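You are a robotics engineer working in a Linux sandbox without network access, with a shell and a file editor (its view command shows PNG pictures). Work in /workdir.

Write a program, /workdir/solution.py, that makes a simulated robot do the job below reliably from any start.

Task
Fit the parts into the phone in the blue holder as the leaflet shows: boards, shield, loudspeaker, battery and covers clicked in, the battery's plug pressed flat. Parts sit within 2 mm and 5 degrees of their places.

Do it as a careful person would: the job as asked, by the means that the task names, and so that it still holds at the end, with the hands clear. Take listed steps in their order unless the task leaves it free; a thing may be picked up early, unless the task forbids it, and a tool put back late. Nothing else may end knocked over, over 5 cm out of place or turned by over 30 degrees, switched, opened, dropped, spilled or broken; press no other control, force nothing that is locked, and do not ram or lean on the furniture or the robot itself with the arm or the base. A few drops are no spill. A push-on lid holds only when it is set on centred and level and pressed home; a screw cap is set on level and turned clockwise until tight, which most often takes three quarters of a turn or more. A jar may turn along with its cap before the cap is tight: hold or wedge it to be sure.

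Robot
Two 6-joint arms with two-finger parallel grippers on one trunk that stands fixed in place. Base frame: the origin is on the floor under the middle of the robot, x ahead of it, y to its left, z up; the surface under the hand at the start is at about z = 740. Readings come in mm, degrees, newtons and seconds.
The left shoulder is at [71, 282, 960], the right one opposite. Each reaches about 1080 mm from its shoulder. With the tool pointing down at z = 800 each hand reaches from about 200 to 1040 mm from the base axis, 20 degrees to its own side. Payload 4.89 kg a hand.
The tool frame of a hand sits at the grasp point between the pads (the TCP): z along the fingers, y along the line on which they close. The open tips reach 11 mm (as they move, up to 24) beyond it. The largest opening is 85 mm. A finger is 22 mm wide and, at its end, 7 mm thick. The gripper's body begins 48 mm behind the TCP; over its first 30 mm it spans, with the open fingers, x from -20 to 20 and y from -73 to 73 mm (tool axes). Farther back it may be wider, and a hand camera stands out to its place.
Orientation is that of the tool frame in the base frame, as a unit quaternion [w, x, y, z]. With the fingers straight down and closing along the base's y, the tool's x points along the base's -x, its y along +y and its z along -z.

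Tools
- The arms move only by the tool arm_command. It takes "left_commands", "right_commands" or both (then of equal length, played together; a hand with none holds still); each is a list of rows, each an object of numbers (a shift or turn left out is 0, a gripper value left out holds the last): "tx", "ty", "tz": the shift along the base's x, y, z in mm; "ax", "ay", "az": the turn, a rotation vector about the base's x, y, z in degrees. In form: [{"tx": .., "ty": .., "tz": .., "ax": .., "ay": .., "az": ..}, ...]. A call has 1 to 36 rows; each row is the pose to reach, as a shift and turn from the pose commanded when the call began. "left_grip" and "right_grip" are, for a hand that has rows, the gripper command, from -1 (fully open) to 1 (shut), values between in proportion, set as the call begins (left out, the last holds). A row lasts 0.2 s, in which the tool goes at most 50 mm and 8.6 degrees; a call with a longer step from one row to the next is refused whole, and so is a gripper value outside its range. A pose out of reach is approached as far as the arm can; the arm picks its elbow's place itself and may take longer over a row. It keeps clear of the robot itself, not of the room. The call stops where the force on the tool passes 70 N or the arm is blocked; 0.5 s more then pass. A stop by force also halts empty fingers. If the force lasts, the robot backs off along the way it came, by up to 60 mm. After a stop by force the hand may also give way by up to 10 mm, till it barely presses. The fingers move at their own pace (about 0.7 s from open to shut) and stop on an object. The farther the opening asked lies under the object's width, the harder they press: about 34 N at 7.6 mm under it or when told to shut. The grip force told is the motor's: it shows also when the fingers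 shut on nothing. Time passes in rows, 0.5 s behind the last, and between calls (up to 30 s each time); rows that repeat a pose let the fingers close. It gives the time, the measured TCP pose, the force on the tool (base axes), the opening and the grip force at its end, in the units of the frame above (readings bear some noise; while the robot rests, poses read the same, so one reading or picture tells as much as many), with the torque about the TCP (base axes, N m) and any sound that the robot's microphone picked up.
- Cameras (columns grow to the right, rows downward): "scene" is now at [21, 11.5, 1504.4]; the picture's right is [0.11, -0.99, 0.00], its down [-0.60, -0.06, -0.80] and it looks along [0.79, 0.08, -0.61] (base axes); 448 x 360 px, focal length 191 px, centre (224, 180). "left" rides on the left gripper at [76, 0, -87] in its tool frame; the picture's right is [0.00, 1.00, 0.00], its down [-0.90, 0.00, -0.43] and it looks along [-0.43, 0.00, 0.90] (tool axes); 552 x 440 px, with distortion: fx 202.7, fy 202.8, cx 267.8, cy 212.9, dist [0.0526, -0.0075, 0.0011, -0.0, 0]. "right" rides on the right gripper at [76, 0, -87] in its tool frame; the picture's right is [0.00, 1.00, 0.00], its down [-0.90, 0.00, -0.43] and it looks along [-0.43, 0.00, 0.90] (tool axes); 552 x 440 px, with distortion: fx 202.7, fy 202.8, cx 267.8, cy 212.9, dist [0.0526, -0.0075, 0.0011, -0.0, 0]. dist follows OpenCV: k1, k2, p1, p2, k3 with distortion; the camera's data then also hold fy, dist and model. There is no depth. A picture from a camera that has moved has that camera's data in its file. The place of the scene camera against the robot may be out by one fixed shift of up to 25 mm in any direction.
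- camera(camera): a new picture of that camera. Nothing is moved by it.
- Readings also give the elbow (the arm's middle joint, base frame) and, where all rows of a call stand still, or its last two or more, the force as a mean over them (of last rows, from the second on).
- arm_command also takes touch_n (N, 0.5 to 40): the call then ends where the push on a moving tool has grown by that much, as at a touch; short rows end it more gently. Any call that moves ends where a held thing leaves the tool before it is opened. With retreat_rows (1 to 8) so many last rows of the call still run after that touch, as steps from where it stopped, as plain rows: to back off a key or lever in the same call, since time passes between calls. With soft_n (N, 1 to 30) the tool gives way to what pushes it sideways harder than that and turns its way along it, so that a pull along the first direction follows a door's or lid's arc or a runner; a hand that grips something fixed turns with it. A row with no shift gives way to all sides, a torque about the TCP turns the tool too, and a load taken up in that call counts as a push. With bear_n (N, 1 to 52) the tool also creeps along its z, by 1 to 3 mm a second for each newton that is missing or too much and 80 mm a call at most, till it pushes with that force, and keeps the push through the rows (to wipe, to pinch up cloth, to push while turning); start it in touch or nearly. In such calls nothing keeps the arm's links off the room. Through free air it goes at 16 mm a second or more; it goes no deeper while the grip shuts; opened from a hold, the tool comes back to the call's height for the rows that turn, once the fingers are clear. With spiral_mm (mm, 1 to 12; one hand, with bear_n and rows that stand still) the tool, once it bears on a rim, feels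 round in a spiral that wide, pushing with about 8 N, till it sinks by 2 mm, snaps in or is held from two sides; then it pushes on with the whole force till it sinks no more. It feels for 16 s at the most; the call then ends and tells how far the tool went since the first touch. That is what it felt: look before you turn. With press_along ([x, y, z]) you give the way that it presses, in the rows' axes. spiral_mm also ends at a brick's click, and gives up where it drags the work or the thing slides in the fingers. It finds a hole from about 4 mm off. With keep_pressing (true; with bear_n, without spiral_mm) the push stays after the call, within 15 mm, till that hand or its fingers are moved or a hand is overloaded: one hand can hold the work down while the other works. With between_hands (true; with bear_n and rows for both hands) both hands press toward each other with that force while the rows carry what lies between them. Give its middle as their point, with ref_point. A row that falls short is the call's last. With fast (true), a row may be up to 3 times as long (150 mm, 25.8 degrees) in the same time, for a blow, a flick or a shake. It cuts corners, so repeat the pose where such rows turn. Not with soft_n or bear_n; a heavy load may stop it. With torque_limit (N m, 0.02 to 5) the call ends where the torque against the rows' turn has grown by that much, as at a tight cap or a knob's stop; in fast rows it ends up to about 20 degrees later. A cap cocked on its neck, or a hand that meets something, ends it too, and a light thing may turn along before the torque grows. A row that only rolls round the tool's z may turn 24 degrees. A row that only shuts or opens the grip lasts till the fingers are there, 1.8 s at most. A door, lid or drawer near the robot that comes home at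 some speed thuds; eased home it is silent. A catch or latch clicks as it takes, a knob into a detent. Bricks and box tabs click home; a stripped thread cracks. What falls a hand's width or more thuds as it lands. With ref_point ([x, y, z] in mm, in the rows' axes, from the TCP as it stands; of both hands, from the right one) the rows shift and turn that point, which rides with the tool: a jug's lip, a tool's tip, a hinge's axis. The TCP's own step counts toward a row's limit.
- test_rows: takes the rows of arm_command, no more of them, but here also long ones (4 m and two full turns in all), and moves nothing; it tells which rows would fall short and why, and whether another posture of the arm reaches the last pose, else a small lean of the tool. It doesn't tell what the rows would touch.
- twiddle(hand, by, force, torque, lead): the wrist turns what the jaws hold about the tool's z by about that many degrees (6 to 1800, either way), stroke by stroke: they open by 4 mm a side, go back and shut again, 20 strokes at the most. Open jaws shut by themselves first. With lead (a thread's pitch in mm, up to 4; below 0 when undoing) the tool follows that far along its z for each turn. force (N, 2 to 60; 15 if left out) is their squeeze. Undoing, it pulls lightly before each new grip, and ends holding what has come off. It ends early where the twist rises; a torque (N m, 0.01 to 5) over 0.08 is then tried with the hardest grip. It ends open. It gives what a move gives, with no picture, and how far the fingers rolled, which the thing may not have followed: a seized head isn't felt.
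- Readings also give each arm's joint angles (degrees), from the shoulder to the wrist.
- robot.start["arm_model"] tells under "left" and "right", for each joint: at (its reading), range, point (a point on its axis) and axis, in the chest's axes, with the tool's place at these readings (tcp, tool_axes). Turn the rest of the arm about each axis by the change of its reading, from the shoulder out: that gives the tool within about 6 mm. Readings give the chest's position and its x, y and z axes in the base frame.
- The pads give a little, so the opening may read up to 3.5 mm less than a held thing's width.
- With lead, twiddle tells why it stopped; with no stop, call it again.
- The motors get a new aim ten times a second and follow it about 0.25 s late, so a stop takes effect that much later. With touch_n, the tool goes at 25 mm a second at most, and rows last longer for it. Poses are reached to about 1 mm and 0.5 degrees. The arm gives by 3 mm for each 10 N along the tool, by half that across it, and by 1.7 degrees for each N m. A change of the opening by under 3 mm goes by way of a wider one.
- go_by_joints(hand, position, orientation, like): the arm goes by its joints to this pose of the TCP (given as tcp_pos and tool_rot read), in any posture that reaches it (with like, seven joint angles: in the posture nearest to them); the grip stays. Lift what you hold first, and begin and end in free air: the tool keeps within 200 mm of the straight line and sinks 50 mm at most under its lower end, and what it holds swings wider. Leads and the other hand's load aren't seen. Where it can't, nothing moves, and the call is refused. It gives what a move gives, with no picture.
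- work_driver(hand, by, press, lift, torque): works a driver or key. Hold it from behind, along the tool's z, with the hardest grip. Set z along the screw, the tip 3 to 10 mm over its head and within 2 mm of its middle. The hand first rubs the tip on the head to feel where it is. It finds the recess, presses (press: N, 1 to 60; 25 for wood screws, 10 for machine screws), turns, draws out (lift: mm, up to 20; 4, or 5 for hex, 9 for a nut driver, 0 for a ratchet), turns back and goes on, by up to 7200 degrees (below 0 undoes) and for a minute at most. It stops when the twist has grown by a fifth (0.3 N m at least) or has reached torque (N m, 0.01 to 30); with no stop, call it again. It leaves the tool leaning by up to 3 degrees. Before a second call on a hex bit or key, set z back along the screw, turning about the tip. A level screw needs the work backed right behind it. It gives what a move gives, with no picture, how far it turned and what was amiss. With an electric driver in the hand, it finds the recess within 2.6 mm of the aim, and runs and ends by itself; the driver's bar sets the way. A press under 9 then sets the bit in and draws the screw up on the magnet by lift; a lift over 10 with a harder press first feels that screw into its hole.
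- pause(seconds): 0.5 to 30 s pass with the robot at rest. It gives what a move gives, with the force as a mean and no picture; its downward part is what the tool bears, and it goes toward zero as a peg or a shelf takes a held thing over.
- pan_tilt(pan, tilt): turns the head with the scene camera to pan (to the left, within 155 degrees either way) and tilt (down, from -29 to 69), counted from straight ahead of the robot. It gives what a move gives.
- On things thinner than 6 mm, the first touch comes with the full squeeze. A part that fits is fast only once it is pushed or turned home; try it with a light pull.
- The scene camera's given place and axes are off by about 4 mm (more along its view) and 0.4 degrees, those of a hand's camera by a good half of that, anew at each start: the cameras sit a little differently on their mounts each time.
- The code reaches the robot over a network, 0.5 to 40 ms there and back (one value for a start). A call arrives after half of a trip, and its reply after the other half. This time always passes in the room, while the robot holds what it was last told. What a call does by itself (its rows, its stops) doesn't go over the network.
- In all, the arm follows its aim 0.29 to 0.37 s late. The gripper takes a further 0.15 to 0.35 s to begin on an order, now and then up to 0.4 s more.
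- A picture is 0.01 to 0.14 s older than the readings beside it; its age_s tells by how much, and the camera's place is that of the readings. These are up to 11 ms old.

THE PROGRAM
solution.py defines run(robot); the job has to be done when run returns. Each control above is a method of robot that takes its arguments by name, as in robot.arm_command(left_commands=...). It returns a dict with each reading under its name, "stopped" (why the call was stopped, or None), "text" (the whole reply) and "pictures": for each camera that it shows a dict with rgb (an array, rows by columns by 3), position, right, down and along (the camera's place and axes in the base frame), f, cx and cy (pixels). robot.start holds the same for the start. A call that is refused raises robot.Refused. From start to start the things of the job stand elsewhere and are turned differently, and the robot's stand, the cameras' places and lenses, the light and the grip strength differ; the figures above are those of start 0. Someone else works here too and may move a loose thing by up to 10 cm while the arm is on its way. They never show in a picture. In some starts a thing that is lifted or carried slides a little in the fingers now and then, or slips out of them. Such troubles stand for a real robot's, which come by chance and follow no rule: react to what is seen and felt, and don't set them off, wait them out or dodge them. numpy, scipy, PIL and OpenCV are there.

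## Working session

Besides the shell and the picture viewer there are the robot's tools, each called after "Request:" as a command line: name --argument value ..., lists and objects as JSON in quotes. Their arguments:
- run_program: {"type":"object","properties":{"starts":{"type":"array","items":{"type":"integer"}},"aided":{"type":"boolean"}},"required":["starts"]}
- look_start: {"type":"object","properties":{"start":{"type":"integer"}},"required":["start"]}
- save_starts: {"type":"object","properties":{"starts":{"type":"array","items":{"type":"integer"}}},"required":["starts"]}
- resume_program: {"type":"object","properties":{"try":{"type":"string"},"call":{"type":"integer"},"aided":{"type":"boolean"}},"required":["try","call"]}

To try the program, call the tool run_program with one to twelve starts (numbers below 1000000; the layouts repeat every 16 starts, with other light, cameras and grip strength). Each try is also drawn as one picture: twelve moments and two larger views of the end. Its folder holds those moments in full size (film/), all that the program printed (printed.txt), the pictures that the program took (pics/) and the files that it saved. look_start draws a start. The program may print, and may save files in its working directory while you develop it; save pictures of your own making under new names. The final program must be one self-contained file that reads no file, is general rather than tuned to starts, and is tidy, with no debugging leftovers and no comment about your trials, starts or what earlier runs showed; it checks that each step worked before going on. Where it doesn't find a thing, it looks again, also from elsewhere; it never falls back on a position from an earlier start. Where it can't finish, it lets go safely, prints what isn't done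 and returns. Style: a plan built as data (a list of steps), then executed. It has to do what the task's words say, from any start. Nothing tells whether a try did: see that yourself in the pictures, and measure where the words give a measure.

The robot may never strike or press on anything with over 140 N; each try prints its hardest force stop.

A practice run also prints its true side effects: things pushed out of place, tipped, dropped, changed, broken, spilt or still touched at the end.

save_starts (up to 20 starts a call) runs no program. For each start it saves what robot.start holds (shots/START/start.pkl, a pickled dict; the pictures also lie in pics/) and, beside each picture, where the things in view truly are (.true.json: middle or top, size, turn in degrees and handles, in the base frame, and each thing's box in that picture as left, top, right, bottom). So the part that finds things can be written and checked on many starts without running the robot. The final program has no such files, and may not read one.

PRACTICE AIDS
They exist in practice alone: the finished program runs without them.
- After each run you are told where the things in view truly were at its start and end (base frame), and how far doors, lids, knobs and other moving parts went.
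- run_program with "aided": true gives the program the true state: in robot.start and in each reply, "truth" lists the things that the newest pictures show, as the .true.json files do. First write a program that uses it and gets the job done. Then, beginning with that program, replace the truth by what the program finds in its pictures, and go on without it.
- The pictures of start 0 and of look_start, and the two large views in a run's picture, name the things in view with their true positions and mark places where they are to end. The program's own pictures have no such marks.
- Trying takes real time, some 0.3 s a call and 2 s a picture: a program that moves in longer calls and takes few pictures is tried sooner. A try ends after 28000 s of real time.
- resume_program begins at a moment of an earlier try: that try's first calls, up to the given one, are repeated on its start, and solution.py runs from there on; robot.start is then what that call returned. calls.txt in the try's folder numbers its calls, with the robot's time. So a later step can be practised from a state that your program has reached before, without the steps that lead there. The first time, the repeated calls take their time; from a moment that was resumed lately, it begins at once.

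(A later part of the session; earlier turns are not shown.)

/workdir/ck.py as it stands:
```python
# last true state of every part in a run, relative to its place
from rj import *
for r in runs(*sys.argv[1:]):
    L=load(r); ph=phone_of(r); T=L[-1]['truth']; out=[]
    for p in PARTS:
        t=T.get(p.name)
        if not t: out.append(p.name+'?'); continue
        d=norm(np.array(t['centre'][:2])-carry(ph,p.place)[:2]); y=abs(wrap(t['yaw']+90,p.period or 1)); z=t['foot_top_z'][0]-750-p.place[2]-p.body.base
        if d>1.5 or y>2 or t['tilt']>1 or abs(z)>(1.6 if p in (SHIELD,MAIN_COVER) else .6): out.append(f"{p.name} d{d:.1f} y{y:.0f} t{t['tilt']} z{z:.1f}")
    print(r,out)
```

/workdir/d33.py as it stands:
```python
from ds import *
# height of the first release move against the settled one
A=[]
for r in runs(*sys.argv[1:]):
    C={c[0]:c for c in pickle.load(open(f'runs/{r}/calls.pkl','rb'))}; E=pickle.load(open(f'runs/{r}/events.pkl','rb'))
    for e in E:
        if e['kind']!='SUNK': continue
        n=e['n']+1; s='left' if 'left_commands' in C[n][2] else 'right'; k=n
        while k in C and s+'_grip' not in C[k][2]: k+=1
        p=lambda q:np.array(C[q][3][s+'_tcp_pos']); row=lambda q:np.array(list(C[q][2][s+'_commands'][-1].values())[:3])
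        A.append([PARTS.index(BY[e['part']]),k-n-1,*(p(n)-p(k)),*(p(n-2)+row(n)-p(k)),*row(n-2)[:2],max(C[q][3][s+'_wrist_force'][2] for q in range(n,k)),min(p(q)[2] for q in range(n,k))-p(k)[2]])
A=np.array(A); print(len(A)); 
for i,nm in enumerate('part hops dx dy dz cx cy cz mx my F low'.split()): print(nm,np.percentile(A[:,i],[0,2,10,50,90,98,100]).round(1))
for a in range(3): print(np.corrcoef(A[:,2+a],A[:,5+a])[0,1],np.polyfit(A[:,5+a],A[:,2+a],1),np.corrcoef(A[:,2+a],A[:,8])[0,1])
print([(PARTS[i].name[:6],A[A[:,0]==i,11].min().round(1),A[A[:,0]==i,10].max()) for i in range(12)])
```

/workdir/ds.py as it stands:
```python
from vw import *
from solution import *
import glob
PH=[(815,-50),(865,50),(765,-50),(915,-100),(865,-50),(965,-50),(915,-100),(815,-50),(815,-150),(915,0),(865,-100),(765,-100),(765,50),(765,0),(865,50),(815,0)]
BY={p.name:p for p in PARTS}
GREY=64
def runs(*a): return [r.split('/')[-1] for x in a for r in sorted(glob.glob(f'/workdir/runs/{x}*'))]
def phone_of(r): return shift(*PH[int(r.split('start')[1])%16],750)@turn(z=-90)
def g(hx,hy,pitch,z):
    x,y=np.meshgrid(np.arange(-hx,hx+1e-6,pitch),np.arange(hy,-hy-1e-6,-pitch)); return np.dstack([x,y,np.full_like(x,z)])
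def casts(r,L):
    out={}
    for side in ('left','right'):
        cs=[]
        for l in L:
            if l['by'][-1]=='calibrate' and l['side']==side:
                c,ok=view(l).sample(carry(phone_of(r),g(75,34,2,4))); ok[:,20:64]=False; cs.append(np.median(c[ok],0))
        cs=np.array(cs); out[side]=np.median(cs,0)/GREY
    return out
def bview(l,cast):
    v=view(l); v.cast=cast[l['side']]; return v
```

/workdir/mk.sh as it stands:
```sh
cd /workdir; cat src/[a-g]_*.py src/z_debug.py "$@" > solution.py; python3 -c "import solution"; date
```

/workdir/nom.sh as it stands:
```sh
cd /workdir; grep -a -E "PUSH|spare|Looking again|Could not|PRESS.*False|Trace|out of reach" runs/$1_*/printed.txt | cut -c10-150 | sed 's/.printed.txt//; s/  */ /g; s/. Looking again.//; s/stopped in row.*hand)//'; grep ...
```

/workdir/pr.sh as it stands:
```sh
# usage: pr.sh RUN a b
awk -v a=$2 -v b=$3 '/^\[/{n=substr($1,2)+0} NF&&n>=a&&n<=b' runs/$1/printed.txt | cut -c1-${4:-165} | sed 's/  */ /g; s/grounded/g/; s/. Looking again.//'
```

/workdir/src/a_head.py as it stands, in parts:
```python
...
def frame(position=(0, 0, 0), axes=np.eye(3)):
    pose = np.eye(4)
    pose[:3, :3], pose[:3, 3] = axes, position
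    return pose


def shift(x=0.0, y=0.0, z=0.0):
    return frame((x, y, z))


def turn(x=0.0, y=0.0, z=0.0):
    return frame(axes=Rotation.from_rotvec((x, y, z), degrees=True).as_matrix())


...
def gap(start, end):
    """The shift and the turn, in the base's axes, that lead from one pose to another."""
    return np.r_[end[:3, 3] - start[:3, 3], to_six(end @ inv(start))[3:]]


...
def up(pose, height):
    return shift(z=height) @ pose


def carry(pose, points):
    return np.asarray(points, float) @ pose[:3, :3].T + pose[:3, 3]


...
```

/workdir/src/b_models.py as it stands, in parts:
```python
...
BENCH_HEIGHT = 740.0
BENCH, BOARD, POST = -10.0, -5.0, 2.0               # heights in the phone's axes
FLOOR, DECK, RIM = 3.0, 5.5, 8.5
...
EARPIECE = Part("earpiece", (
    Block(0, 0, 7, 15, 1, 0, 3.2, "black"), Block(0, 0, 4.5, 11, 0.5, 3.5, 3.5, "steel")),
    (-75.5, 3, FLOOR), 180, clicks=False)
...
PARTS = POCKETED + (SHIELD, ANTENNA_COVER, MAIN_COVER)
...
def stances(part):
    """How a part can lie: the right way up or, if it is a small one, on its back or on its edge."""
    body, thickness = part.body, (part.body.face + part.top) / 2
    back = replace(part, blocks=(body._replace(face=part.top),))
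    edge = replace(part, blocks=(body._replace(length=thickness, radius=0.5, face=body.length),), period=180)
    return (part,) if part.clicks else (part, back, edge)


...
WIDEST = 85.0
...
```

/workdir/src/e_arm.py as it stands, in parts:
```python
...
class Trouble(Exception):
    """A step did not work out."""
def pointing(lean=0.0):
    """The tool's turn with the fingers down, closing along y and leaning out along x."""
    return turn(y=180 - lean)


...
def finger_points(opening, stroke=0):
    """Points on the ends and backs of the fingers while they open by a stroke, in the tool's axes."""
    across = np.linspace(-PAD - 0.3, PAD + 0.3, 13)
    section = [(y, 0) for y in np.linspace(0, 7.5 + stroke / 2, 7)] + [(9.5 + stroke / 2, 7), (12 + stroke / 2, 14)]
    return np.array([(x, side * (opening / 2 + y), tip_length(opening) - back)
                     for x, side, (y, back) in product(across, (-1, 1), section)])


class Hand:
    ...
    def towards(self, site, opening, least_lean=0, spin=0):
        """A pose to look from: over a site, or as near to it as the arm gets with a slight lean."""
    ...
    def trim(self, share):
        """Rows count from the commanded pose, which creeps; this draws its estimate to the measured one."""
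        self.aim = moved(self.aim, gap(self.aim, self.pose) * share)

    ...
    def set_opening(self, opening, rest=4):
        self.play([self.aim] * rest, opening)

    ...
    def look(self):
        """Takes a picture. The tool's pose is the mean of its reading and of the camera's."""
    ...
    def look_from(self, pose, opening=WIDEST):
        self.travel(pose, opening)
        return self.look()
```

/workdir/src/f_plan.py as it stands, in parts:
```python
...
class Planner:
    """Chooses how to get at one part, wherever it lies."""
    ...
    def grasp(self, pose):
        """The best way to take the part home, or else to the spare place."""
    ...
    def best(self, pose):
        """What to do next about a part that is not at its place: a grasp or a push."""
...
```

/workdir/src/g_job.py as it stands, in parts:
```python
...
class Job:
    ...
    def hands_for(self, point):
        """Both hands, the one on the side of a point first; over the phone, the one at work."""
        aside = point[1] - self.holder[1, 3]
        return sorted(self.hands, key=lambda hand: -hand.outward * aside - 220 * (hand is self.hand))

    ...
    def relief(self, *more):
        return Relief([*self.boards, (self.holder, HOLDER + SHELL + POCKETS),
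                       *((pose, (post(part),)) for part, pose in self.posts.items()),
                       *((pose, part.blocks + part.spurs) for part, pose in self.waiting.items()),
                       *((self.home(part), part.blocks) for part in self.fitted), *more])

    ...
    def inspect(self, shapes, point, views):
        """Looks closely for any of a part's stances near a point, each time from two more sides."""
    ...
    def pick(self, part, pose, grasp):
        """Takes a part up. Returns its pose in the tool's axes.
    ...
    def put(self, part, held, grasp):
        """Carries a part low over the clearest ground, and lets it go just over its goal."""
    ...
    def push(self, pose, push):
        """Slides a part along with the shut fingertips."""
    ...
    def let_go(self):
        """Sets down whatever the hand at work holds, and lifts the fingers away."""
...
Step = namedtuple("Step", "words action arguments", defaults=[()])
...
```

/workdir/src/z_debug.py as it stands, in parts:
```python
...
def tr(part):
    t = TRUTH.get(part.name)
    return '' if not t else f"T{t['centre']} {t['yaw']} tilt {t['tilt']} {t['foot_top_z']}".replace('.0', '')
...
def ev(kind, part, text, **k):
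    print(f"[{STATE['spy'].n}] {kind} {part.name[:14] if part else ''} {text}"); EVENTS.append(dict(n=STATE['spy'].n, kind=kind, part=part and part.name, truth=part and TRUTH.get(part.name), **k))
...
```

Request:
run_program --starts '[65,66,67,68,69,70,71,72,73,74,76,85]' --aided true

```text
start 65: the program ran to its end; ended at 833 s after 556 calls; force stops 0; side effects: none; picture: runs/024_start65/film.png
truly, at the start (base frame, mm): main camera middle [735.0, 256.0, 755.0], turned -79.0 degrees; wide camera middle [789.0, 324.0, 755.0], turned -93.0 degrees; earpiece middle [729.0, 318.0, 754.0], turned -90.0 degrees; main board middle [795.0, 266.0, 754.0], turned -82.0 degrees; copper shield can middle [801.0, 204.0, 752.0], turned -89.0 degrees; charging board middle [822.0, -160.0, 754.0], turned -92.0 degrees; loudspeaker box middle [828.0, -106.0, 754.0], turned -103.0 degrees; yellow-edged phone battery middle [724.0, -131.0, 754.0], turned -95.0 degrees; main board cover middle [864.0, 299.0, 752.0], turned -88.0 degrees; white antenna cover middle [815.0, -218.0, 752.0], turned -93.0 degrees; steel heater tube middle [795.0, 455.0, 789.0], turned -90.0 degrees; knurled ring nut middle [720.0, 465.0, 747.0], turned -90.0 degrees; battery parts board middle [777.0, -155.0, 746.0], turned -97.0 degrees; new heater middle [855.0, 455.0, 782.0], turned -90.0 degrees; small parts board middle [807.0, 263.0, 746.0], turned -85.0 degrees; heater stand middle [855.0, 455.0, 753.0], turned -90.0 degrees
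truly, at the end (base frame, mm): main camera middle [839.0, 120.0, 756.0], turned -90.0 degrees; wide camera middle [839.0, 101.0, 756.0], turned -90.0 degrees; charging board middle [870.0, -16.0, 755.0], turned -90.0 degrees; loudspeaker box middle [843.0, -16.0, 756.0], turned -89.0 degrees; yellow-edged phone battery middle [865.0, 41.0, 755.0], turned -90.0 degrees; main board cover middle [873.0, 107.0, 757.0], turned -90.0 degrees; white antenna cover middle [877.0, -16.0, 757.0], turned -91.0 degrees; knurled ring nut middle [720.0, 465.0, 747.0], turned -90.0 degrees; steel heater tube middle [795.0, 455.0, 789.0], turned -90.0 degrees; heater stand middle [855.0, 455.0, 753.0], turned -90.0 degrees; small parts board middle [807.0, 263.0, 746.0], turned -85.0 degrees; purple cloth middle [885.0, -528.0, 761.0], its own corners [[811.0, -482.0, 747.0], [876.0, -546.0, 740.0], [842.0, -577.0, 758.0], [911.0, -437.0, 742.0]], 24% lying open; battery parts board middle [777.0, -155.0, 746.0], turned -97.0 degrees
truly, parts that move: battery ribbon plug turns from 0 (shut) to 70 (open) degrees: 45 at the start, -2 to 45 on the way, -2 at the end

start 66: the program ran to its end; ended at 740 s after 467 calls; force stops 0; side effects: none; picture: runs/024_start66/film.png
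truly, at the start (base frame, mm): main camera middle [669.0, 146.0, 755.0], turned -58.0 degrees; wide camera middle [695.0, 229.0, 755.0], turned -72.0 degrees; front camera middle [695.0, 95.0, 754.0], turned -60.0 degrees; earpiece middle [641.0, 202.0, 754.0], turned -69.0 degrees; vibration motor middle [809.0, 161.0, 754.0], turned -64.0 degrees; main board middle [721.0, 177.0, 754.0], turned -61.0 degrees; copper shield can middle [748.0, 121.0, 752.0], turned -68.0 degrees; charging board middle [825.0, -257.0, 754.0], turned -73.0 degrees; loudspeaker box middle [814.0, -204.0, 754.0], turned -84.0 degrees; yellow-edged phone battery middle [724.0, -261.0, 754.0], turned -76.0 degrees; main board cover middle [774.0, 232.0, 752.0], turned -67.0 degrees; white antenna cover middle [838.0, -314.0, 752.0], turned -74.0 degrees; steel heater tube middle [695.0, 355.0, 789.0], turned -90.0 degrees; new heater middle [755.0, 355.0, 782.0], turned -90.0 degrees; knurled ring nut middle [620.0, 365.0, 747.0], turned -90.0 degrees; burnt heater middle [815.0, 355.0, 782.0], turned -90.0 degrees
truly, at the end (base frame, mm): main camera middle [739.0, 19.0, 756.0], turned -90.0 degrees; wide camera middle [739.0, 1.0, 756.0], turned -89.0 degrees; charging board middle [770.0, -116.0, 755.0], turned -90.0 degrees; loudspeaker box middle [743.0, -116.0, 756.0], turned -90.0 degrees; yellow-edged phone battery middle [765.0, -59.0, 755.0], turned -90.0 degrees; main board cover middle [773.0, 7.0, 757.0], turned -90.0 degrees; white antenna cover middle [777.0, -116.0, 757.0], turned -89.0 degrees; knurled ring nut middle [620.0, 365.0, 747.0], turned -90.0 degrees; steel heater tube middle [695.0, 355.0, 789.0], turned -90.0 degrees; new heater middle [755.0, 355.0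, 782.0], turned -90.0 degrees; heater stand middle [755.0, 355.0, 753.0], turned -90.0 degrees; burnt heater middle [815.0, 355.0, 782.0], turned -90.0 degrees; battery parts board middle [781.0, -267.0, 746.0], turned -78.0 degrees; purple cloth middle [785.0, -628.0, 761.0], its own corners [[711.0, -582.0, 747.0], [776.0, -646.0, 740.0], [742.0, -677.0, 758.0], [811.0, -537.0, 742.0]], 24% lying open; red scrap tray middle [765.0, 675.0, 754.0], turned -87.0 degrees; small parts board middle [733.0, 179.0, 746.0], turned -64.0 degrees
truly, parts that move: battery ribbon plug turns from 0 (shut) to 70 (open) degrees: 45 at the start, -2 to 45 on the way, -2 at the end

start 67: the program ran to its end; ended at 863 s after 584 calls; force stops 0; side effects: none; picture: runs/024_start67/film.png
truly, at the start (base frame, mm): main camera middle [753.0, 134.0, 755.0], turned -83.0 degrees; wide camera middle [812.0, 198.0, 755.0], turned -97.0 degrees; front camera middle [755.0, 76.0, 754.0], turned -85.0 degrees; earpiece middle [752.0, 196.0, 754.0], turned -94.0 degrees; vibration motor middle [886.0, 87.0, 754.0], turned -89.0 degrees; main board middle [813.0, 140.0, 754.0], turned -86.0 degrees; copper shield can middle [815.0, 78.0, 752.0], turned -93.0 degrees; charging board middle [971.0, -359.0, 754.0], turned -85.0 degrees; loudspeaker box middle [971.0, -304.0, 754.0], turned -96.0 degrees; yellow-edged phone battery middle [871.0, -340.0, 754.0], turned -88.0 degrees; main board cover middle [885.0, 167.0, 752.0], turned -92.0 degrees; white antenna cover middle [970.0, -417.0, 752.0], turned -86.0 degrees; steel heater tube middle [845.0, 305.0, 789.0], turned -90.0 degrees; knurled ring nut middle [770.0, 315.0, 747.0], turned -90.0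 degrees; battery parts board middle [926.0, -358.0, 746.0], turned -90.0 degrees; new heater middle [905.0, 305.0, 782.0], turned -90.0 degrees
truly, at the end (base frame, mm): main camera middle [889.0, -30.0, 756.0], turned -90.0 degrees; wide camera middle [889.0, -50.0, 756.0], turned -90.0 degrees; charging board middle [920.0, -166.0, 755.0], turned -90.0 degrees; loudspeaker box middle [893.0, -166.0, 756.0], turned -90.0 degrees; yellow-edged phone battery middle [915.0, -109.0, 755.0], turned -90.0 degrees; main board cover middle [923.0, -43.0, 757.0], turned -90.0 degrees; white antenna cover middle [927.0, -166.0, 757.0], turned -89.0 degrees; knurled ring nut middle [770.0, 315.0, 747.0], turned -90.0 degrees; steel heater tube middle [845.0, 305.0, 789.0], turned -90.0 degrees; new heater middle [905.0, 305.0, 782.0], turned -90.0 degrees
truly, parts that move: battery ribbon plug turns from 0 (shut) to 70 (open) degrees: 45 at the start, -2 to 45 on the way, -2 at the end

start 68: the program ran to its end; ended at 868 s after 555 calls; force stops 0; side effects: none; picture: runs/024_start68/film.png
truly, at the start (base frame, mm): main camera middle [729.0, 196.0, 755.0], turned -92.0 degrees; wide camera middle [796.0, 249.0, 755.0], turned -106.0 degrees; front camera middle [721.0, 138.0, 754.0], turned -94.0 degrees; earpiece middle [737.0, 257.0, 754.0], turned -103.0 degrees; vibration motor middle [853.0, 128.0, 754.0], turned -98.0 degrees; main board middle [789.0, 191.0, 754.0], turned -95.0 degrees; copper shield can middle [780.0, 130.0, 752.0], turned -102.0 degrees; charging board middle [906.0, -270.0, 754.0], turned -78.0 degrees; loudspeaker box middle [899.0, -215.0, 754.0], turned -89.0 degrees; yellow-edged phone battery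 middle [804.0, -265.0, 754.0], turned -81.0 degrees; main board cover middle [863.0, 207.0, 752.0], turned -101.0 degrees; white antenna cover middle [913.0, -327.0, 752.0], turned -79.0 degrees; steel heater tube middle [795.0, 355.0, 789.0], turned -90.0 degrees; knurled ring nut middle [720.0, 365.0, 747.0], turned -90.0 degrees; new heater middle [855.0, 355.0, 782.0], turned -90.0 degrees; heater stand middle [855.0, 355.0, 753.0], turned -90.0 degrees
truly, at the end (base frame, mm): main camera middle [840.0, 19.0, 756.0], turned -90.0 degrees; wide camera middle [840.0, 0.0, 756.0], turned -90.0 degrees; charging board middle [870.0, -116.0, 755.0], turned -90.0 degrees; loudspeaker box middle [843.0, -116.0, 756.0], turned -90.0 degrees; yellow-edged phone battery middle [865.0, -59.0, 755.0], turned -90.0 degrees; main board cover middle [873.0, 7.0, 757.0], turned -91.0 degrees; white antenna cover middle [877.0, -116.0, 757.0], turned -91.0 degrees; knurled ring nut middle [720.0, 365.0, 747.0], turned -90.0 degrees; steel heater tube middle [795.0, 355.0, 789.0], turned -90.0 degrees; new heater middle [855.0, 355.0, 782.0], turned -90.0 degrees; heater stand middle [855.0, 355.0, 753.0], turned -90.0 degrees; battery parts board middle [861.0, -276.0, 746.0], turned -83.0 degrees; burnt heater middle [915.0, 355.0, 782.0], turned -90.0 degrees; small parts board middle [800.0, 186.0, 746.0], turned -98.0 degrees
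truly, parts that move: battery ribbon plug turns from 0 (shut) to 70 (open) degrees: 45 at the start, -2 to 45 on the way, -2 at the end

start 69: the program ran to its end; ended at 741 s after 491 calls; force stops 0; side effects: none; picture: runs/024_start69/film.png
truly, at the start (base frame, mm): main camera middle [798.0, 200.0, 755.0], turned -84.0 degrees; wide camera middle [858.0, 262.0, 755.0], turned -98.0 degrees; front camera middle [798.0, 142.0, 754.0], turned -86.0 degrees; earpiece middle [798.0, 262.0, 754.0], turned -95.0 degrees; vibration motor middle [930.0, 149.0, 754.0], turned -90.0 degrees; main board middle [858.0, 204.0, 754.0], turned -87.0 degrees; copper shield can middle [858.0, 142.0, 752.0], turned -94.0 degrees; charging board middle [975.0, -271.0, 754.0], turned -64.0 degrees; loudspeaker box middle [955.0, -220.0, 754.0], turned -75.0 degrees; yellow-edged phone battery middle [875.0, -291.0, 754.0], turned -67.0 degrees; main board cover middle [930.0, 229.0, 752.0], turned -93.0 degrees; white antenna cover middle [996.0, -326.0, 752.0], turned -65.0 degrees; battery parts board middle [933.0, -288.0, 746.0], turned -69.0 degrees; knurled ring nut middle [820.0, 365.0, 747.0], turned -90.0 degrees; steel heater tube middle [895.0, 355.0, 789.0], turned -90.0 degrees; empty phone frame middle [965.0, -50.0, 754.0], turned -90.0 degrees
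truly, at the end (base frame, mm): main camera middle [939.0, 19.0, 756.0], turned -90.0 degrees; wide camera middle [939.0, 0.0, 756.0], turned -89.0 degrees; charging board middle [970.0, -116.0, 755.0], turned -90.0 degrees; loudspeaker box middle [943.0, -116.0, 756.0], turned -90.0 degrees; yellow-edged phone battery middle [965.0, -59.0, 755.0], turned -90.0 degrees; main board cover middle [973.0, 7.0, 757.0], turned -90.0 degrees; white antenna cover middle [977.0, -116.0, 757.0], turned -90.0 degrees; knurled ring nut middle [820.0, 365.0, 747.0], turned -90.0 degrees; steel heater tube middle [895.0, 355.0, 789.0], turned -90.0 degrees
truly, parts that move: battery ribbon plug turns from 0 (shut) to 70 (open) degrees: 45 at the start, -2 to 45 on the way, -2 at the end

start 70: the program ran to its end; ended at 734 s after 500 calls; force stops 0; side effects: none; picture: runs/024_start70/film.png
truly, at the start (base frame, mm): main camera middle [788.0, 123.0, 755.0], turned -90.0 degrees; wide camera middle [854.0, 178.0, 755.0], turned -104.0 degrees; front camera middle [781.0, 66.0, 754.0], turned -92.0 degrees; earpiece middle [794.0, 185.0, 754.0], turned -101.0 degrees; main board middle [848.0, 121.0, 754.0], turned -93.0 degrees; copper shield can middle [841.0, 59.0, 752.0], turned -100.0 degrees; charging board middle [978.0, -315.0, 754.0], turned -73.0 degrees; loudspeaker box middle [967.0, -261.0, 754.0], turned -84.0 degrees; yellow-edged phone battery middle [877.0, -318.0, 754.0], turned -76.0 degrees; main board cover middle [922.0, 139.0, 752.0], turned -99.0 degrees; white antenna cover middle [990.0, -372.0, 752.0], turned -74.0 degrees; steel heater tube middle [845.0, 305.0, 789.0], turned -90.0 degrees; knurled ring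 nut middle [770.0, 315.0, 747.0], turned -90.0 degrees; new heater middle [905.0, 305.0, 782.0], turned -90.0 degrees; heater stand middle [905.0, 305.0, 753.0], turned -90.0 degrees; burnt heater middle [965.0, 305.0, 782.0], turned -90.0 degrees
truly, at the end (base frame, mm): main camera middle [889.0, -31.0, 756.0], turned -90.0 degrees; wide camera middle [889.0, -50.0, 756.0], turned -90.0 degrees; charging board middle [920.0, -167.0, 755.0], turned -90.0 degrees; loudspeaker box middle [893.0, -166.0, 756.0], turned -91.0 degrees; yellow-edged phone battery middle [915.0, -110.0, 755.0], turned -90.0 degrees; main board cover middle [923.0, -44.0, 757.0], turned -90.0 degrees; white antenna cover middle [927.0, -167.0, 757.0], turned -90.0 degrees; steel heater tube middle [845.0, 305.0, 789.0], turned -90.0 degrees
truly, parts that move: battery ribbon plug turns from 0 (shut) to 70 (open) degrees: 45 at the start, -2 to 45 on the way, -2 at the end

start 71: the program ran to its end; ended at 757 s after 500 calls; force stops 0; side effects: none; picture: runs/024_start71/film.png
truly, at the start (base frame, mm): main camera middle [666.0, 171.0, 755.0], turned -69.0 degrees; wide camera middle [708.0, 246.0, 755.0], turned -83.0 degrees; front camera middle [681.0, 115.0, 754.0], turned -71.0 degrees; earpiece middle [650.0, 231.0, 754.0], turned -80.0 degrees; vibration motor middle [807.0, 156.0, 754.0], turned -75.0 degrees; main board middle [723.0, 190.0, 754.0], turned -72.0 degrees; copper shield can middle [739.0, 130.0, 752.0], turned -79.0 degrees; charging board middle [809.0, -263.0, 754.0], turned -91.0 degrees; loudspeaker box middle [815.0, -208.0, 754.0], turned -102.0 degrees; yellow-edged phone battery middle [711.0, -234.0,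 754.0], turned -94.0 degrees; main board cover middle [786.0, 234.0, 752.0], turned -78.0 degrees; white antenna cover middle [803.0, -320.0, 752.0], turned -92.0 degrees; steel heater tube middle [745.0, 355.0, 789.0], turned -90.0 degrees; new heater middle [805.0, 355.0, 782.0], turned -90.0 degrees; knurled ring nut middle [670.0, 365.0, 747.0], turned -90.0 degrees; burnt heater middle [865.0, 355.0, 782.0], turned -90.0 degrees
truly, at the end (base frame, mm): main camera middle [788.0, 20.0, 756.0], turned -90.0 degrees; wide camera middle [788.0, 1.0, 756.0], turned -89.0 degrees; charging board middle [820.0, -116.0, 755.0], turned -90.0 degrees; loudspeaker box middle [793.0, -116.0, 756.0], turned -90.0 degrees; yellow-edged phone battery middle [815.0, -59.0, 755.0], turned -90.0 degrees; main board cover middle [823.0, 7.0, 757.0], turned -91.0 degrees; white antenna cover middle [827.0, -116.0, 757.0], turned -90.0 degrees; knurled ring nut middle [670.0, 365.0, 747.0], turned -90.0 degrees; steel heater tube middle [745.0, 355.0, 789.0], turned -90.0 degrees; new heater middle [805.0, 355.0, 782.0], turned -90.0 degrees; heater stand middle [805.0, 355.0, 753.0], turned -90.0 degrees; battery parts board middle [764.0, -258.0, 746.0], turned -96.0 degrees; burnt heater middle [865.0, 355.0, 782.0], turned -90.0 degrees; small parts board middle [736.0, 189.0, 746.0], turned -75.0 degrees; purple cloth middle [835.0, -628.0, 761.0], its own corners [[761.0, -582.0, 747.0], [826.0, -646.0, 740.0], [792.0, -677.0, 758.0], [861.0, -537.0, 742.0]], 24% lying open; red scrap tray middle [815.0, 675.0, 754.0], turned -87.0 degrees
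truly, parts that move: battery ribbon plug turns from 0 (shut) to 70 (open) degrees: 45 at the start, -2 to 45 on the way, -2 at the end

start 72: the program ran to its end; ended at 766 s after 493 calls; force stops 0; side effects: none; picture: runs/024_start72/film.png
truly, at the start (base frame, mm): main camera middle [654.0, 57.0, 755.0], turned -75.0 degrees; wide camera middle [704.0, 128.0, 755.0], turned -89.0 degrees; front camera middle [662.0, 0.0, 754.0], turned -77.0 degrees; earpiece middle [645.0, 119.0, 754.0], turned -86.0 degrees; vibration motor middle [792.0, 27.0, 754.0], turned -81.0 degrees; main board middle [713.0, 70.0, 754.0], turned -78.0 degrees; copper shield can middle [722.0, 9.0, 752.0], turned -85.0 degrees; charging board middle [786.0, -392.0, 754.0], turned -92.0 degrees; loudspeaker box middle [793.0, -338.0, 754.0], turned -103.0 degrees; yellow-edged phone battery middle [689.0, -362.0, 754.0], turned -95.0 degrees; main board cover middle [780.0, 107.0, 752.0], turned -84.0 degrees; white antenna cover middle [779.0, -450.0, 752.0], turned -93.0 degrees; steel heater tube middle [745.0, 255.0, 789.0], turned -90.0 degrees; new heater middle [805.0, 255.0, 782.0], turned -90.0 degrees; knurled ring nut middle [670.0, 265.0, 747.0], turned -90.0 degrees; burnt heater middle [865.0, 255.0, 782.0], turned -90.0 degrees
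truly, at the end (base frame, mm): main camera middle [789.0, -80.0, 756.0], turned -90.0 degrees; wide camera middle [790.0, -99.0, 756.0], turned -91.0 degrees; charging board middle [820.0, -216.0, 755.0], turned -90.0 degrees; loudspeaker box middle [793.0, -216.0, 756.0], turned -89.0 degrees; yellow-edged phone battery middle [815.0, -159.0, 755.0], turned -90.0 degrees; main board cover middle [823.0, -93.0, 757.0], turned -90.0 degrees; white antenna cover middle [827.0, -216.0, 757.0], turned -90.0 degrees; battery parts board middle [741.0, -387.0, 746.0], turned -97.0 degrees; knurled ring nut middle [670.0, 265.0, 747.0], turned -90.0 degrees; steel heater tube middle [745.0, 255.0, 789.0], turned -90.0 degrees; new heater middle [805.0, 255.0, 782.0], turned -90.0 degrees; red scrap tray middle [815.0, 575.0, 754.0], turned -87.0 degrees; heater stand middle [805.0, 255.0, 753.0], turned -90.0 degrees; burnt heater middle [865.0, 255.0, 782.0], turned -90.0 degrees
truly, parts that move: battery ribbon plug turns from 0 (shut) to 70 (open) degrees: 45 at the start, -2 to 45 on the way, -2 at the end

start 73: the program ran to its end; ended at 925 s after 586 calls; force stops 0; side effects: none; picture: runs/024_start73/film.png
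truly, at the start (base frame, mm): main camera middle [786.0, 235.0, 755.0], turned -74.0 degrees; wide camera middle [835.0, 306.0, 755.0], turned -88.0 degrees; front camera middle [797.0, 178.0, 754.0], turned -76.0 degrees; earpiece middle [776.0, 296.0, 754.0], turned -85.0 degrees; main board middle [845.0, 249.0, 754.0], turned -77.0 degrees; copper shield can middle [856.0, 188.0, 752.0], turned -84.0 degrees; charging board middle [924.0, -224.0, 754.0], turned -72.0 degrees; loudspeaker box middle [911.0, -171.0, 754.0], turned -83.0 degrees; yellow-edged phone battery middle [823.0, -230.0, 754.0], turned -75.0 degrees; main board cover middle [911.0, 287.0, 752.0], turned -83.0 degrees; white antenna cover middle [938.0, -281.0, 752.0], turned -73.0 degrees; steel heater tube middle [845.0, 405.0, 789.0], turned -90.0 degrees; knurled ring nut middle [770.0, 415.0, 747.0], turned -90.0 degrees; new heater middle [905.0, 405.0, 782.0], turned -90.0 degrees; small parts board middle [857.0, 247.0, 746.0], turned -80.0 degrees; heater stand middle [905.0, 405.0, 753.0], turned -90.0 degrees
truly, at the end (base frame, mm): main camera middle [889.0, 70.0, 756.0], turned -90.0 degrees; wide camera middle [889.0, 51.0, 756.0], turned -90.0 degrees; charging board middle [920.0, -66.0, 755.0], turned -90.0 degrees; loudspeaker box middle [893.0, -66.0, 756.0], turned -90.0 degrees; yellow-edged phone battery middle [915.0, -9.0, 755.0], turned -90.0 degrees; main board cover middle [923.0, 57.0, 757.0], turned -90.0 degrees; white antenna cover middle [927.0, -66.0, 757.0], turned -89.0 degrees; steel heater tube middle [845.0, 405.0, 789.0], turned -90.0 degrees; heater stand middle [905.0, 405.0, 753.0], turned -90.0 degrees; small parts board middle [857.0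, 247.0, 746.0], turned -80.0 degrees
truly, parts that move: battery ribbon plug turns from 0 (shut) to 70 (open) degrees: 45 at the start, -2 to 45 on the way, -2 at the end

start 74: the program ran to its end; ended at 757 s after 502 calls; force stops 0; side effects: none; picture: runs/024_start74/film.png
truly, at the start (base frame, mm): main camera middle [769.0, 143.0, 755.0], turned -86.0 degrees; wide camera middle [831.0, 203.0, 755.0], turned -100.0 degrees; front camera middle [768.0, 85.0, 754.0], turned -88.0 degrees; earpiece middle [771.0, 205.0, 754.0], turned -97.0 degrees; main board middle [829.0, 145.0, 754.0], turned -89.0 degrees; copper shield can middle [828.0, 83.0, 752.0], turned -96.0 degrees; charging board middle [861.0, -338.0, 754.0], turned -74.0 degrees; loudspeaker box middle [850.0, -284.0, 754.0], turned -85.0 degrees; yellow-edged phone battery middle [759.0, -339.0, 754.0], turned -77.0 degrees; main board cover middle [902.0, 169.0, 752.0], turned -95.0 degrees; white antenna cover middle [872.0, -395.0, 752.0], turned -75.0 degrees; battery parts board middle [816.0, -347.0, 746.0], turned -79.0 degrees; knurled ring nut middle [720.0, 315.0, 747.0], turned -90.0 degrees; steel heater tube middle [795.0, 305.0, 789.0], turned -90.0 degrees; empty phone frame middle [865.0, -100.0, 754.0], turned -90.0 degrees; new heater middle [855.0, 305.0, 782.0], turned -90.0 degrees
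truly, at the end (base frame, mm): main camera middle [839.0, -31.0, 756.0], turned -90.0 degrees; wide camera middle [839.0, -49.0, 756.0], turned -90.0 degrees; charging board middle [870.0, -166.0, 755.0], turned -90.0 degrees; loudspeaker box middle [843.0, -166.0, 756.0], turned -90.0 degrees; yellow-edged phone battery middle [865.0, -109.0, 755.0], turned -90.0 degrees; main board cover middle [873.0, -43.0, 757.0], turned -90.0 degrees; white antenna cover middle [877.0, -166.0, 757.0], turned -90.0 degrees; knurled ring nut middle [720.0, 315.0, 747.0], turned -90.0 degrees; steel heater tube middle [795.0, 305.0, 789.0], turned -90.0 degrees; battery parts board middle [816.0, -347.0, 746.0], turned -79.0 degrees; new heater middle [855.0, 305.0, 782.0], turned -90.0 degrees; heater stand middle [855.0, 305.0, 753.0], turned -90.0 degrees; red scrap tray middle [865.0, 625.0, 754.0], turned -87.0 degrees; burnt heater middle [915.0, 305.0, 782.0], turned -90.0 degrees
truly, parts that move: battery ribbon plug turns from 0 (shut) to 70 (open) degrees: 45 at the start, -2 to 45 on the way, -0.3 at the end

start 76: the program ran to its end; ended at 763 s after 502 calls; force stops 0; side effects: none; picture: runs/024_start76/film.png
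truly, at the start (base frame, mm): main camera middle [674.0, 314.0, 755.0], turned -102.0 degrees; wide camera middle [750.0, 355.0, 755.0], turned -116.0 degrees; front camera middle [657.0, 259.0, 754.0], turned -104.0 degrees; earpiece middle [693.0, 373.0, 754.0], turned -113.0 degrees; vibration motor middle [785.0, 226.0, 754.0], turned -108.0 degrees; main board middle [733.0, 300.0, 754.0], turned -105.0 degrees; copper shield can middle [714.0, 240.0, 752.0], turned -112.0 degrees; charging board middle [790.0, -182.0, 754.0], turned -68.0 degrees; loudspeaker box middle [773.0, -129.0, 754.0], turned -79.0 degrees; yellow-edged phone battery middle [689.0, -195.0, 754.0], turned -71.0 degrees; main board cover middle [809.0, 303.0, 752.0], turned -111.0 degrees; white antenna cover middle [807.0, -237.0, 752.0], turned -69.0 degrees; steel heater tube middle [695.0, 455.0, 789.0], turned -90.0 degrees; battery parts board middle [747.0, -195.0, 746.0], turned -73.0 degrees; knurled ring nut middle [620.0, 465.0, 747.0], turned -90.0 degrees; new heater middle [755.0, 455.0, 782.0], turned -90.0 degrees
truly, at the end (base frame, mm): main camera middle [739.0, 119.0, 756.0], turned -90.0 degrees; wide camera middle [739.0, 101.0, 756.0], turned -90.0 degrees; charging board middle [770.0, -16.0, 755.0], turned -91.0 degrees; loudspeaker box middle [743.0, -16.0, 756.0], turned -90.0 degrees; yellow-edged phone battery middle [765.0, 41.0, 755.0], turned -90.0 degrees; main board cover middle [773.0, 107.0, 757.0], turned -90.0 degrees; white antenna cover middle [777.0, -16.0, 757.0], turned -90.0 degrees; steel heater tube middle [695.0, 455.0, 789.0], turned -90.0 degrees; knurled ring nut middle [620.0, 465.0, 747.0], turned -90.0 degrees; new heater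 middle [755.0, 455.0, 782.0], turned -90.0 degrees; heater stand middle [755.0, 455.0, 753.0], turned -90.0 degrees; burnt heater middle [815.0, 455.0, 782.0], turned -90.0 degrees; purple cloth middle [785.0, -528.0, 761.0], its own corners [[711.0, -482.0, 747.0], [776.0, -546.0, 740.0], [742.0, -577.0, 758.0], [811.0, -437.0, 742.0]], 24% lying open; small parts board middle [743.0, 292.0, 746.0], turned -108.0 degrees; battery parts board middle [747.0, -195.0, 746.0], turned -73.0 degrees
truly, parts that move: battery ribbon plug turns from 0 (shut) to 70 (open) degrees: 45 at the start, -2 to 45 on the way, -2 at the end

start 85: the program ran to its end; ended at 817 s after 530 calls; force stops 0; side effects: none; picture: runs/024_start85/film.png
truly, at the start (base frame, mm): main camera middle [798.0, 200.0, 755.0], turned -84.0 degrees; wide camera middle [858.0, 262.0, 755.0], turned -98.0 degrees; front camera middle [798.0, 142.0, 754.0], turned -86.0 degrees; earpiece middle [798.0, 262.0, 754.0], turned -95.0 degrees; main board middle [858.0, 204.0, 754.0], turned -87.0 degrees; copper shield can middle [858.0, 142.0, 752.0], turned -94.0 degrees; charging board middle [975.0, -271.0, 754.0], turned -64.0 degrees; loudspeaker box middle [955.0, -220.0, 754.0], turned -75.0 degrees; yellow-edged phone battery middle [875.0, -291.0, 754.0], turned -67.0 degrees; main board cover middle [930.0, 229.0, 752.0], turned -93.0 degrees; white antenna cover middle [996.0, -326.0, 752.0], turned -65.0 degrees; knurled ring nut middle [820.0, 365.0, 747.0], turned -90.0 degrees; steel heater tube middle [895.0, 355.0, 789.0], turned -90.0 degrees; small parts board middle [870.0, 200.0, 746.0], turned -90.0 degrees; battery parts board middle [933.0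, -288.0, 746.0], turned -69.0 degrees
truly, at the end (base frame, mm): main camera middle [940.0, 20.0, 756.0], turned -90.0 degrees; wide camera middle [939.0, 1.0, 756.0], turned -90.0 degrees; charging board middle [970.0, -116.0, 755.0], turned -90.0 degrees; loudspeaker box middle [943.0, -116.0, 756.0], turned -90.0 degrees; yellow-edged phone battery middle [965.0, -59.0, 755.0], turned -90.0 degrees; main board cover middle [973.0, 7.0, 757.0], turned -90.0 degrees; white antenna cover middle [977.0, -116.0, 757.0], turned -90.0 degrees; knurled ring nut middle [820.0, 365.0, 747.0], turned -90.0 degrees; steel heater tube middle [895.0, 355.0, 789.0], turned -90.0 degrees
truly, parts that move: battery ribbon plug turns from 0 (shut) to 70 (open) degrees: 45 at the start, -2 to 45 on the way, -1.7 at the end
```

```bash
cd /workdir && cp -r src old/src6; sh nom.sh 024
```

```text
start67:[377] PUSH charging board right lean 42 head 0 cost -0.4 grounded True way [6. 0.03 0. ]
start72:The yellow-edged phone battery: the fingers did not close on it
start73:The front camera: : the held thing left the tool
start73:[106] PUSH front camera right lean 0 head 98 cost 6.0 grounded True way [ 7.03 -49. 0. ]
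start73:[123] GRASP front camera right lean -10 head 2 cost 5.3 grounded True span 8.5 spare [785.1 -0.2 740. ] -90.0 tilt 0
start85:The white antenna cover: : the held thing left the tool
12
runs/024_start67/printed.txt:wrong ['white antenna cover']
runs/024_start72/printed.txt:wrong ['white antenna cover']
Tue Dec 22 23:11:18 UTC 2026
```

```bash
cd /workdir && sh pr.sh 024_start73 55 175 150; grep -a -B3 -A8 "did not close" runs/024_start72/printed.txt | cut -c1-150; python3 d33.py 024 | grep -E "^(hops|dz|F|low)"
```

```text
[60] SEE front camera 0.25 u2 [796.3 177.9 752. ] -76.0 tilt 0 T[797, 178, 754] -76 tilt 0 [752, 756]
[60] GRASP front camera left lean 10 head 14 cost 0.5 g False span 8.5 home
[68] HELD front camera [ 0.05 -0. -0.01] w 8.6 F 31.9 T[797, 178, 766] -76 tilt 0 [764, 768]
 # 69 ['stopped in row 11 (left hand): the held thing left the tool']
The front camera: stopped in row 11 (left hand): the held thing left the tool
[84] SEE front camera 0.46 b2 [839.9 131.6 740. ] -131.2 tilt 0 T[840, 132, 742] 137 tilt 180 [740, 744]
[88] SEE front camera 0.48 b4 [840. 131.5 740. ] -130.8 tilt 0 T[840, 132, 742] 137 tilt 180 [740, 744]
[88] GRASP front camera left lean 10 head -41 cost 0.8 g True span 8.5 home
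[96] HELD front camera [ 0.16 0. -0.03] w 8.5 F 12.5 T[840, 132, 764] 140 tilt 180 [762, 766]
[98] SUNK front camera 1.43 match 1.24
[106] SEE front camera 0.23 u2 [852.9 -71.2 740. ] -81.8 tilt 14 T[852, -72, 742] 1 tilt 0 [740, 744]
[106] PUSH front camera right lean 0 head 98 cost 6.0 g True way [ 7.03 -49. 0. ]
[123] SEE front camera 0.14 u2 [852.1 -72.3 740. ] -88.0 tilt 0 T[852, -72, 742] 1 tilt 0 [740, 744]
[123] GRASP front camera right lean -10 head 2 cost 5.3 g True span 8.5 spare [785.1 -0.2 740. ] -90.0 tilt 0
[131] HELD front camera [0.16 0. 0.03] w 8.3 F 10.3 T[852, -71, 765] 2 tilt 0 [763, 767]
[133] SUNK front camera -0.11 match 1.72
[141] SEE front camera 0.20 u2 [785.4 -0.1 740. ] -89.4 tilt 0 T[786, 0, 742] 0 tilt 0 [740, 744]
[141] GRASP front camera left lean 10 head 1 cost 1.5 g True span 8.5 home
[151] HELD front camera [-0.49 0. 0.09] w 8.7 F 10.1 T[784, 0, 766] 0 tilt 0 [764, 768]
[153] SUNK front camera 0.67 match 1.19
[162] SEE front camera 0.19 u2 off [-0.5 -0.1 0. 5.4 0. ] T[939, 75, 755] 0 tilt 0 [753, 757]
[167] PRESS front camera True 
[172] SEE earpiece 0.50 u2 [775.6 296.1 752. ] -85.4 tilt 0 T[776, 296, 754] -85 tilt 0 [752, 756]
[172] GRASP earpiece left lean 6 head 5 cost 0.3 g False span 7 home
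[384] PRESS white antenna  True snap
[390] SEE yellow-edged p 0.41 u2 [ 688.5 -362.3  756.1] -95.2 tilt 7 T[689, -362, 754] -95 tilt 0 [752, 756]
[390] GRASP yellow-edged p right lean 1 head -5 cost 1.9 grounded False span 84 home
The yellow-edged phone battery: the fingers did not close on it. Looking again.
[404] SEE yellow-edged p 0.40 u2 [ 687.8 -367.3  752. ] -94.8 tilt 0 T[688, -368, 754] -95 tilt 0 [752, 756]
[404] GRASP yellow-edged p right lean 0 head -5 cost 0.8 grounded False span 84 home
[412] HELD yellow-edged p [-0.66  0.    0.  ] w 84.1 F 20.2 T[688, -369, 766] -95 tilt 0 [763, 768]
[414] SUNK yellow-edged p 0.07 match 1.41
[423] SEE yellow-edged p 0.62 u2 off [-0.7  0.5  1.4 -0.   0. ] T[815, -159, 757] -90 tilt 0 [754, 759]
   # 427 ['heard: snap']
[429] PRESS yellow-edged p True snap
   # 432 ['heard: thud']
hops [ 0.   0.   0.   2.   8.  11.1 15. ]
dz [-1.1 -0.7 -0.4  0.   0.6  1.2  1.8]
F [-0.7 -0.6 -0.2  0.5  1.   1.5  3.8]
low [-1.6 -1.3 -0.9 -0.2  0.   0.1  1.5]
```

```bash
cd /workdir && cat > x_turn.py <<'E'

RNG = np.random.default_rng()
_grips = grips
def experiment(j, part, slot, ledge):
    global grips
    j.waiting.pop(part, None); tried = []; fails = 0; done = 0; pending = None
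    spare = shift(-135, 0.9 * slot) @ up(j.holder, BENCH)
    point = j.posts[part][:3, 3]
    while fails < 4:
        try:
            if pending: j.hand.look_from(j.hand.towards(shift(point[0], point[1], BENCH_HEIGHT + 60), WIDEST))
            t = TRUTH[part.name]; k = 0 if t['tilt'] < 50 else 1 if t['tilt'] > 130 else 2; point = np.array(t['centre'])
            if pending: ev('TURN', part, f"{pending} -> {'ube'[k]} {(point - goal[:3, 3]).round()}", how=pending, to='ube'[k], d=point - goal[:3, 3]); pending = None
            _, stance, pose = j.inspect((stances(part)[k],), point, [])
            hands = j.hands_for(point); relief = j.relief()
            if done >= 9:
                move = Planner(stance, hands, relief, j.holder @ shift(0.45 * slot + 9, 0, FLOOR), spare, tried).grasp(pose)
                if move: j.put(stance, j.pick(stance, pose, move), move)
                return
            if ledge:
                a, d = [(0, 1), (0, 2.2), (30, 0.5), (30, -0.7), (45, -1)][RNG.integers(5)]
                goal = j.holder @ shift(slot, -52 - d, 3.9) @ turn(z=90) @ turn(y=-a)
                move = Planner(stance, hands, relief, goal, spare, tried).best(pose); tried.append(move.tool)
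                if isinstance(move, Push): fails += 0.5; j.push(pose, move); j.hand.look(); continue
                j.put(stance, j.pick(stance, pose, move), move)
                pending = ('ube'[k], 'ledge', a, d) if norm(gap(move.goal, goal)[:3]) < 1 else ('ube'[k], 'spare', 0, 0)
            else:
                sides = (90, 270) if part is EARPIECE or k == 2 else range(360)
                grips = lambda p: [g for g in _grips(p) if g.side in sides and abs(-g.tool[2, 0] - np.sin(np.radians(42))) < 0.02] if k < 2 else [g for g in _grips(p) if g.side in (0, 180)]
                move = Planner(stance, hands, relief, spare, spare, tried).grasp(pose); grips = _grips
                if move is None:
                    move = Planner(stance, hands, relief, spare @ turn(z=60), spare @ turn(z=60), tried).grasp(pose)
                    if move is None: raise Trouble('no grasp')
                    j.put(stance, j.pick(stance, pose, move), move._replace(goal=spare @ turn(z=70))); goal = spare; pending = ('ube'[k], 'spare', 0, 0); fails += 1; continue
                tried.append(move.tool); held = j.pick(stance, pose, move); hand = j.hand
                if k < 2: a = [-45, -58, -66][RNG.integers(3)]; tool = turn(z=-90 * hand.outward) @ pointing(a)
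                else: a = 32 * RNG.choice([-1, 1]); tool = turn(x=a) @ pointing(np.degrees(np.arcsin(-move.grip.tool[2, 0])))
                goal = frame(spare[:3, 3], (tool @ held)[:3, :3])
                hand.move(up(hand.aim, 25)); hand.move(up(goal @ inv(held), 60), rest=3); hand.trim(0.5)
                low = goal @ inv(held); low = up(low, BENCH_HEIGHT + 2 - min(carry(low, finger_points(move.grip.span, 6))[:, 2].min(), carry(goal, stance.underside)[:, 2].min() - 1) + 8 * (a < -60))
                hand.move(low, step=6, rest=2); hand.set_opening(move.grip.span + 8); hand.move(up(hand.aim, 50), step=10)
                hand.move(shift(*hand.aim[:3, 3]) @ shift(-20, 0, 20) @ pointing(10))
                pending = ('ube'[k], 'lean', a, 0)
            done += 1; fails = 0; tried = []; point = goal[:3, 3]
        except Trouble as e:
            print('trouble', e); fails += 1; grips = _grips; j.let_go()
    ev('STUCK', part, tr(part))
def experiments(j):
    ledge = round(j.holder[0, 3]) in range(760, 770) or round(j.holder[1, 3] / 50) % 2 == 0
    for part, slot in zip([p for p in PARTS if not p.clicks], (70, 35, 0, -35, -70)): experiment(j, part, slot, ledge)
PLAN = PLAN[:4] + [Step('turn', experiments)]
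E
sh mk.sh x_turn.py
```

```text
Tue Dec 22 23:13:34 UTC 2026
```

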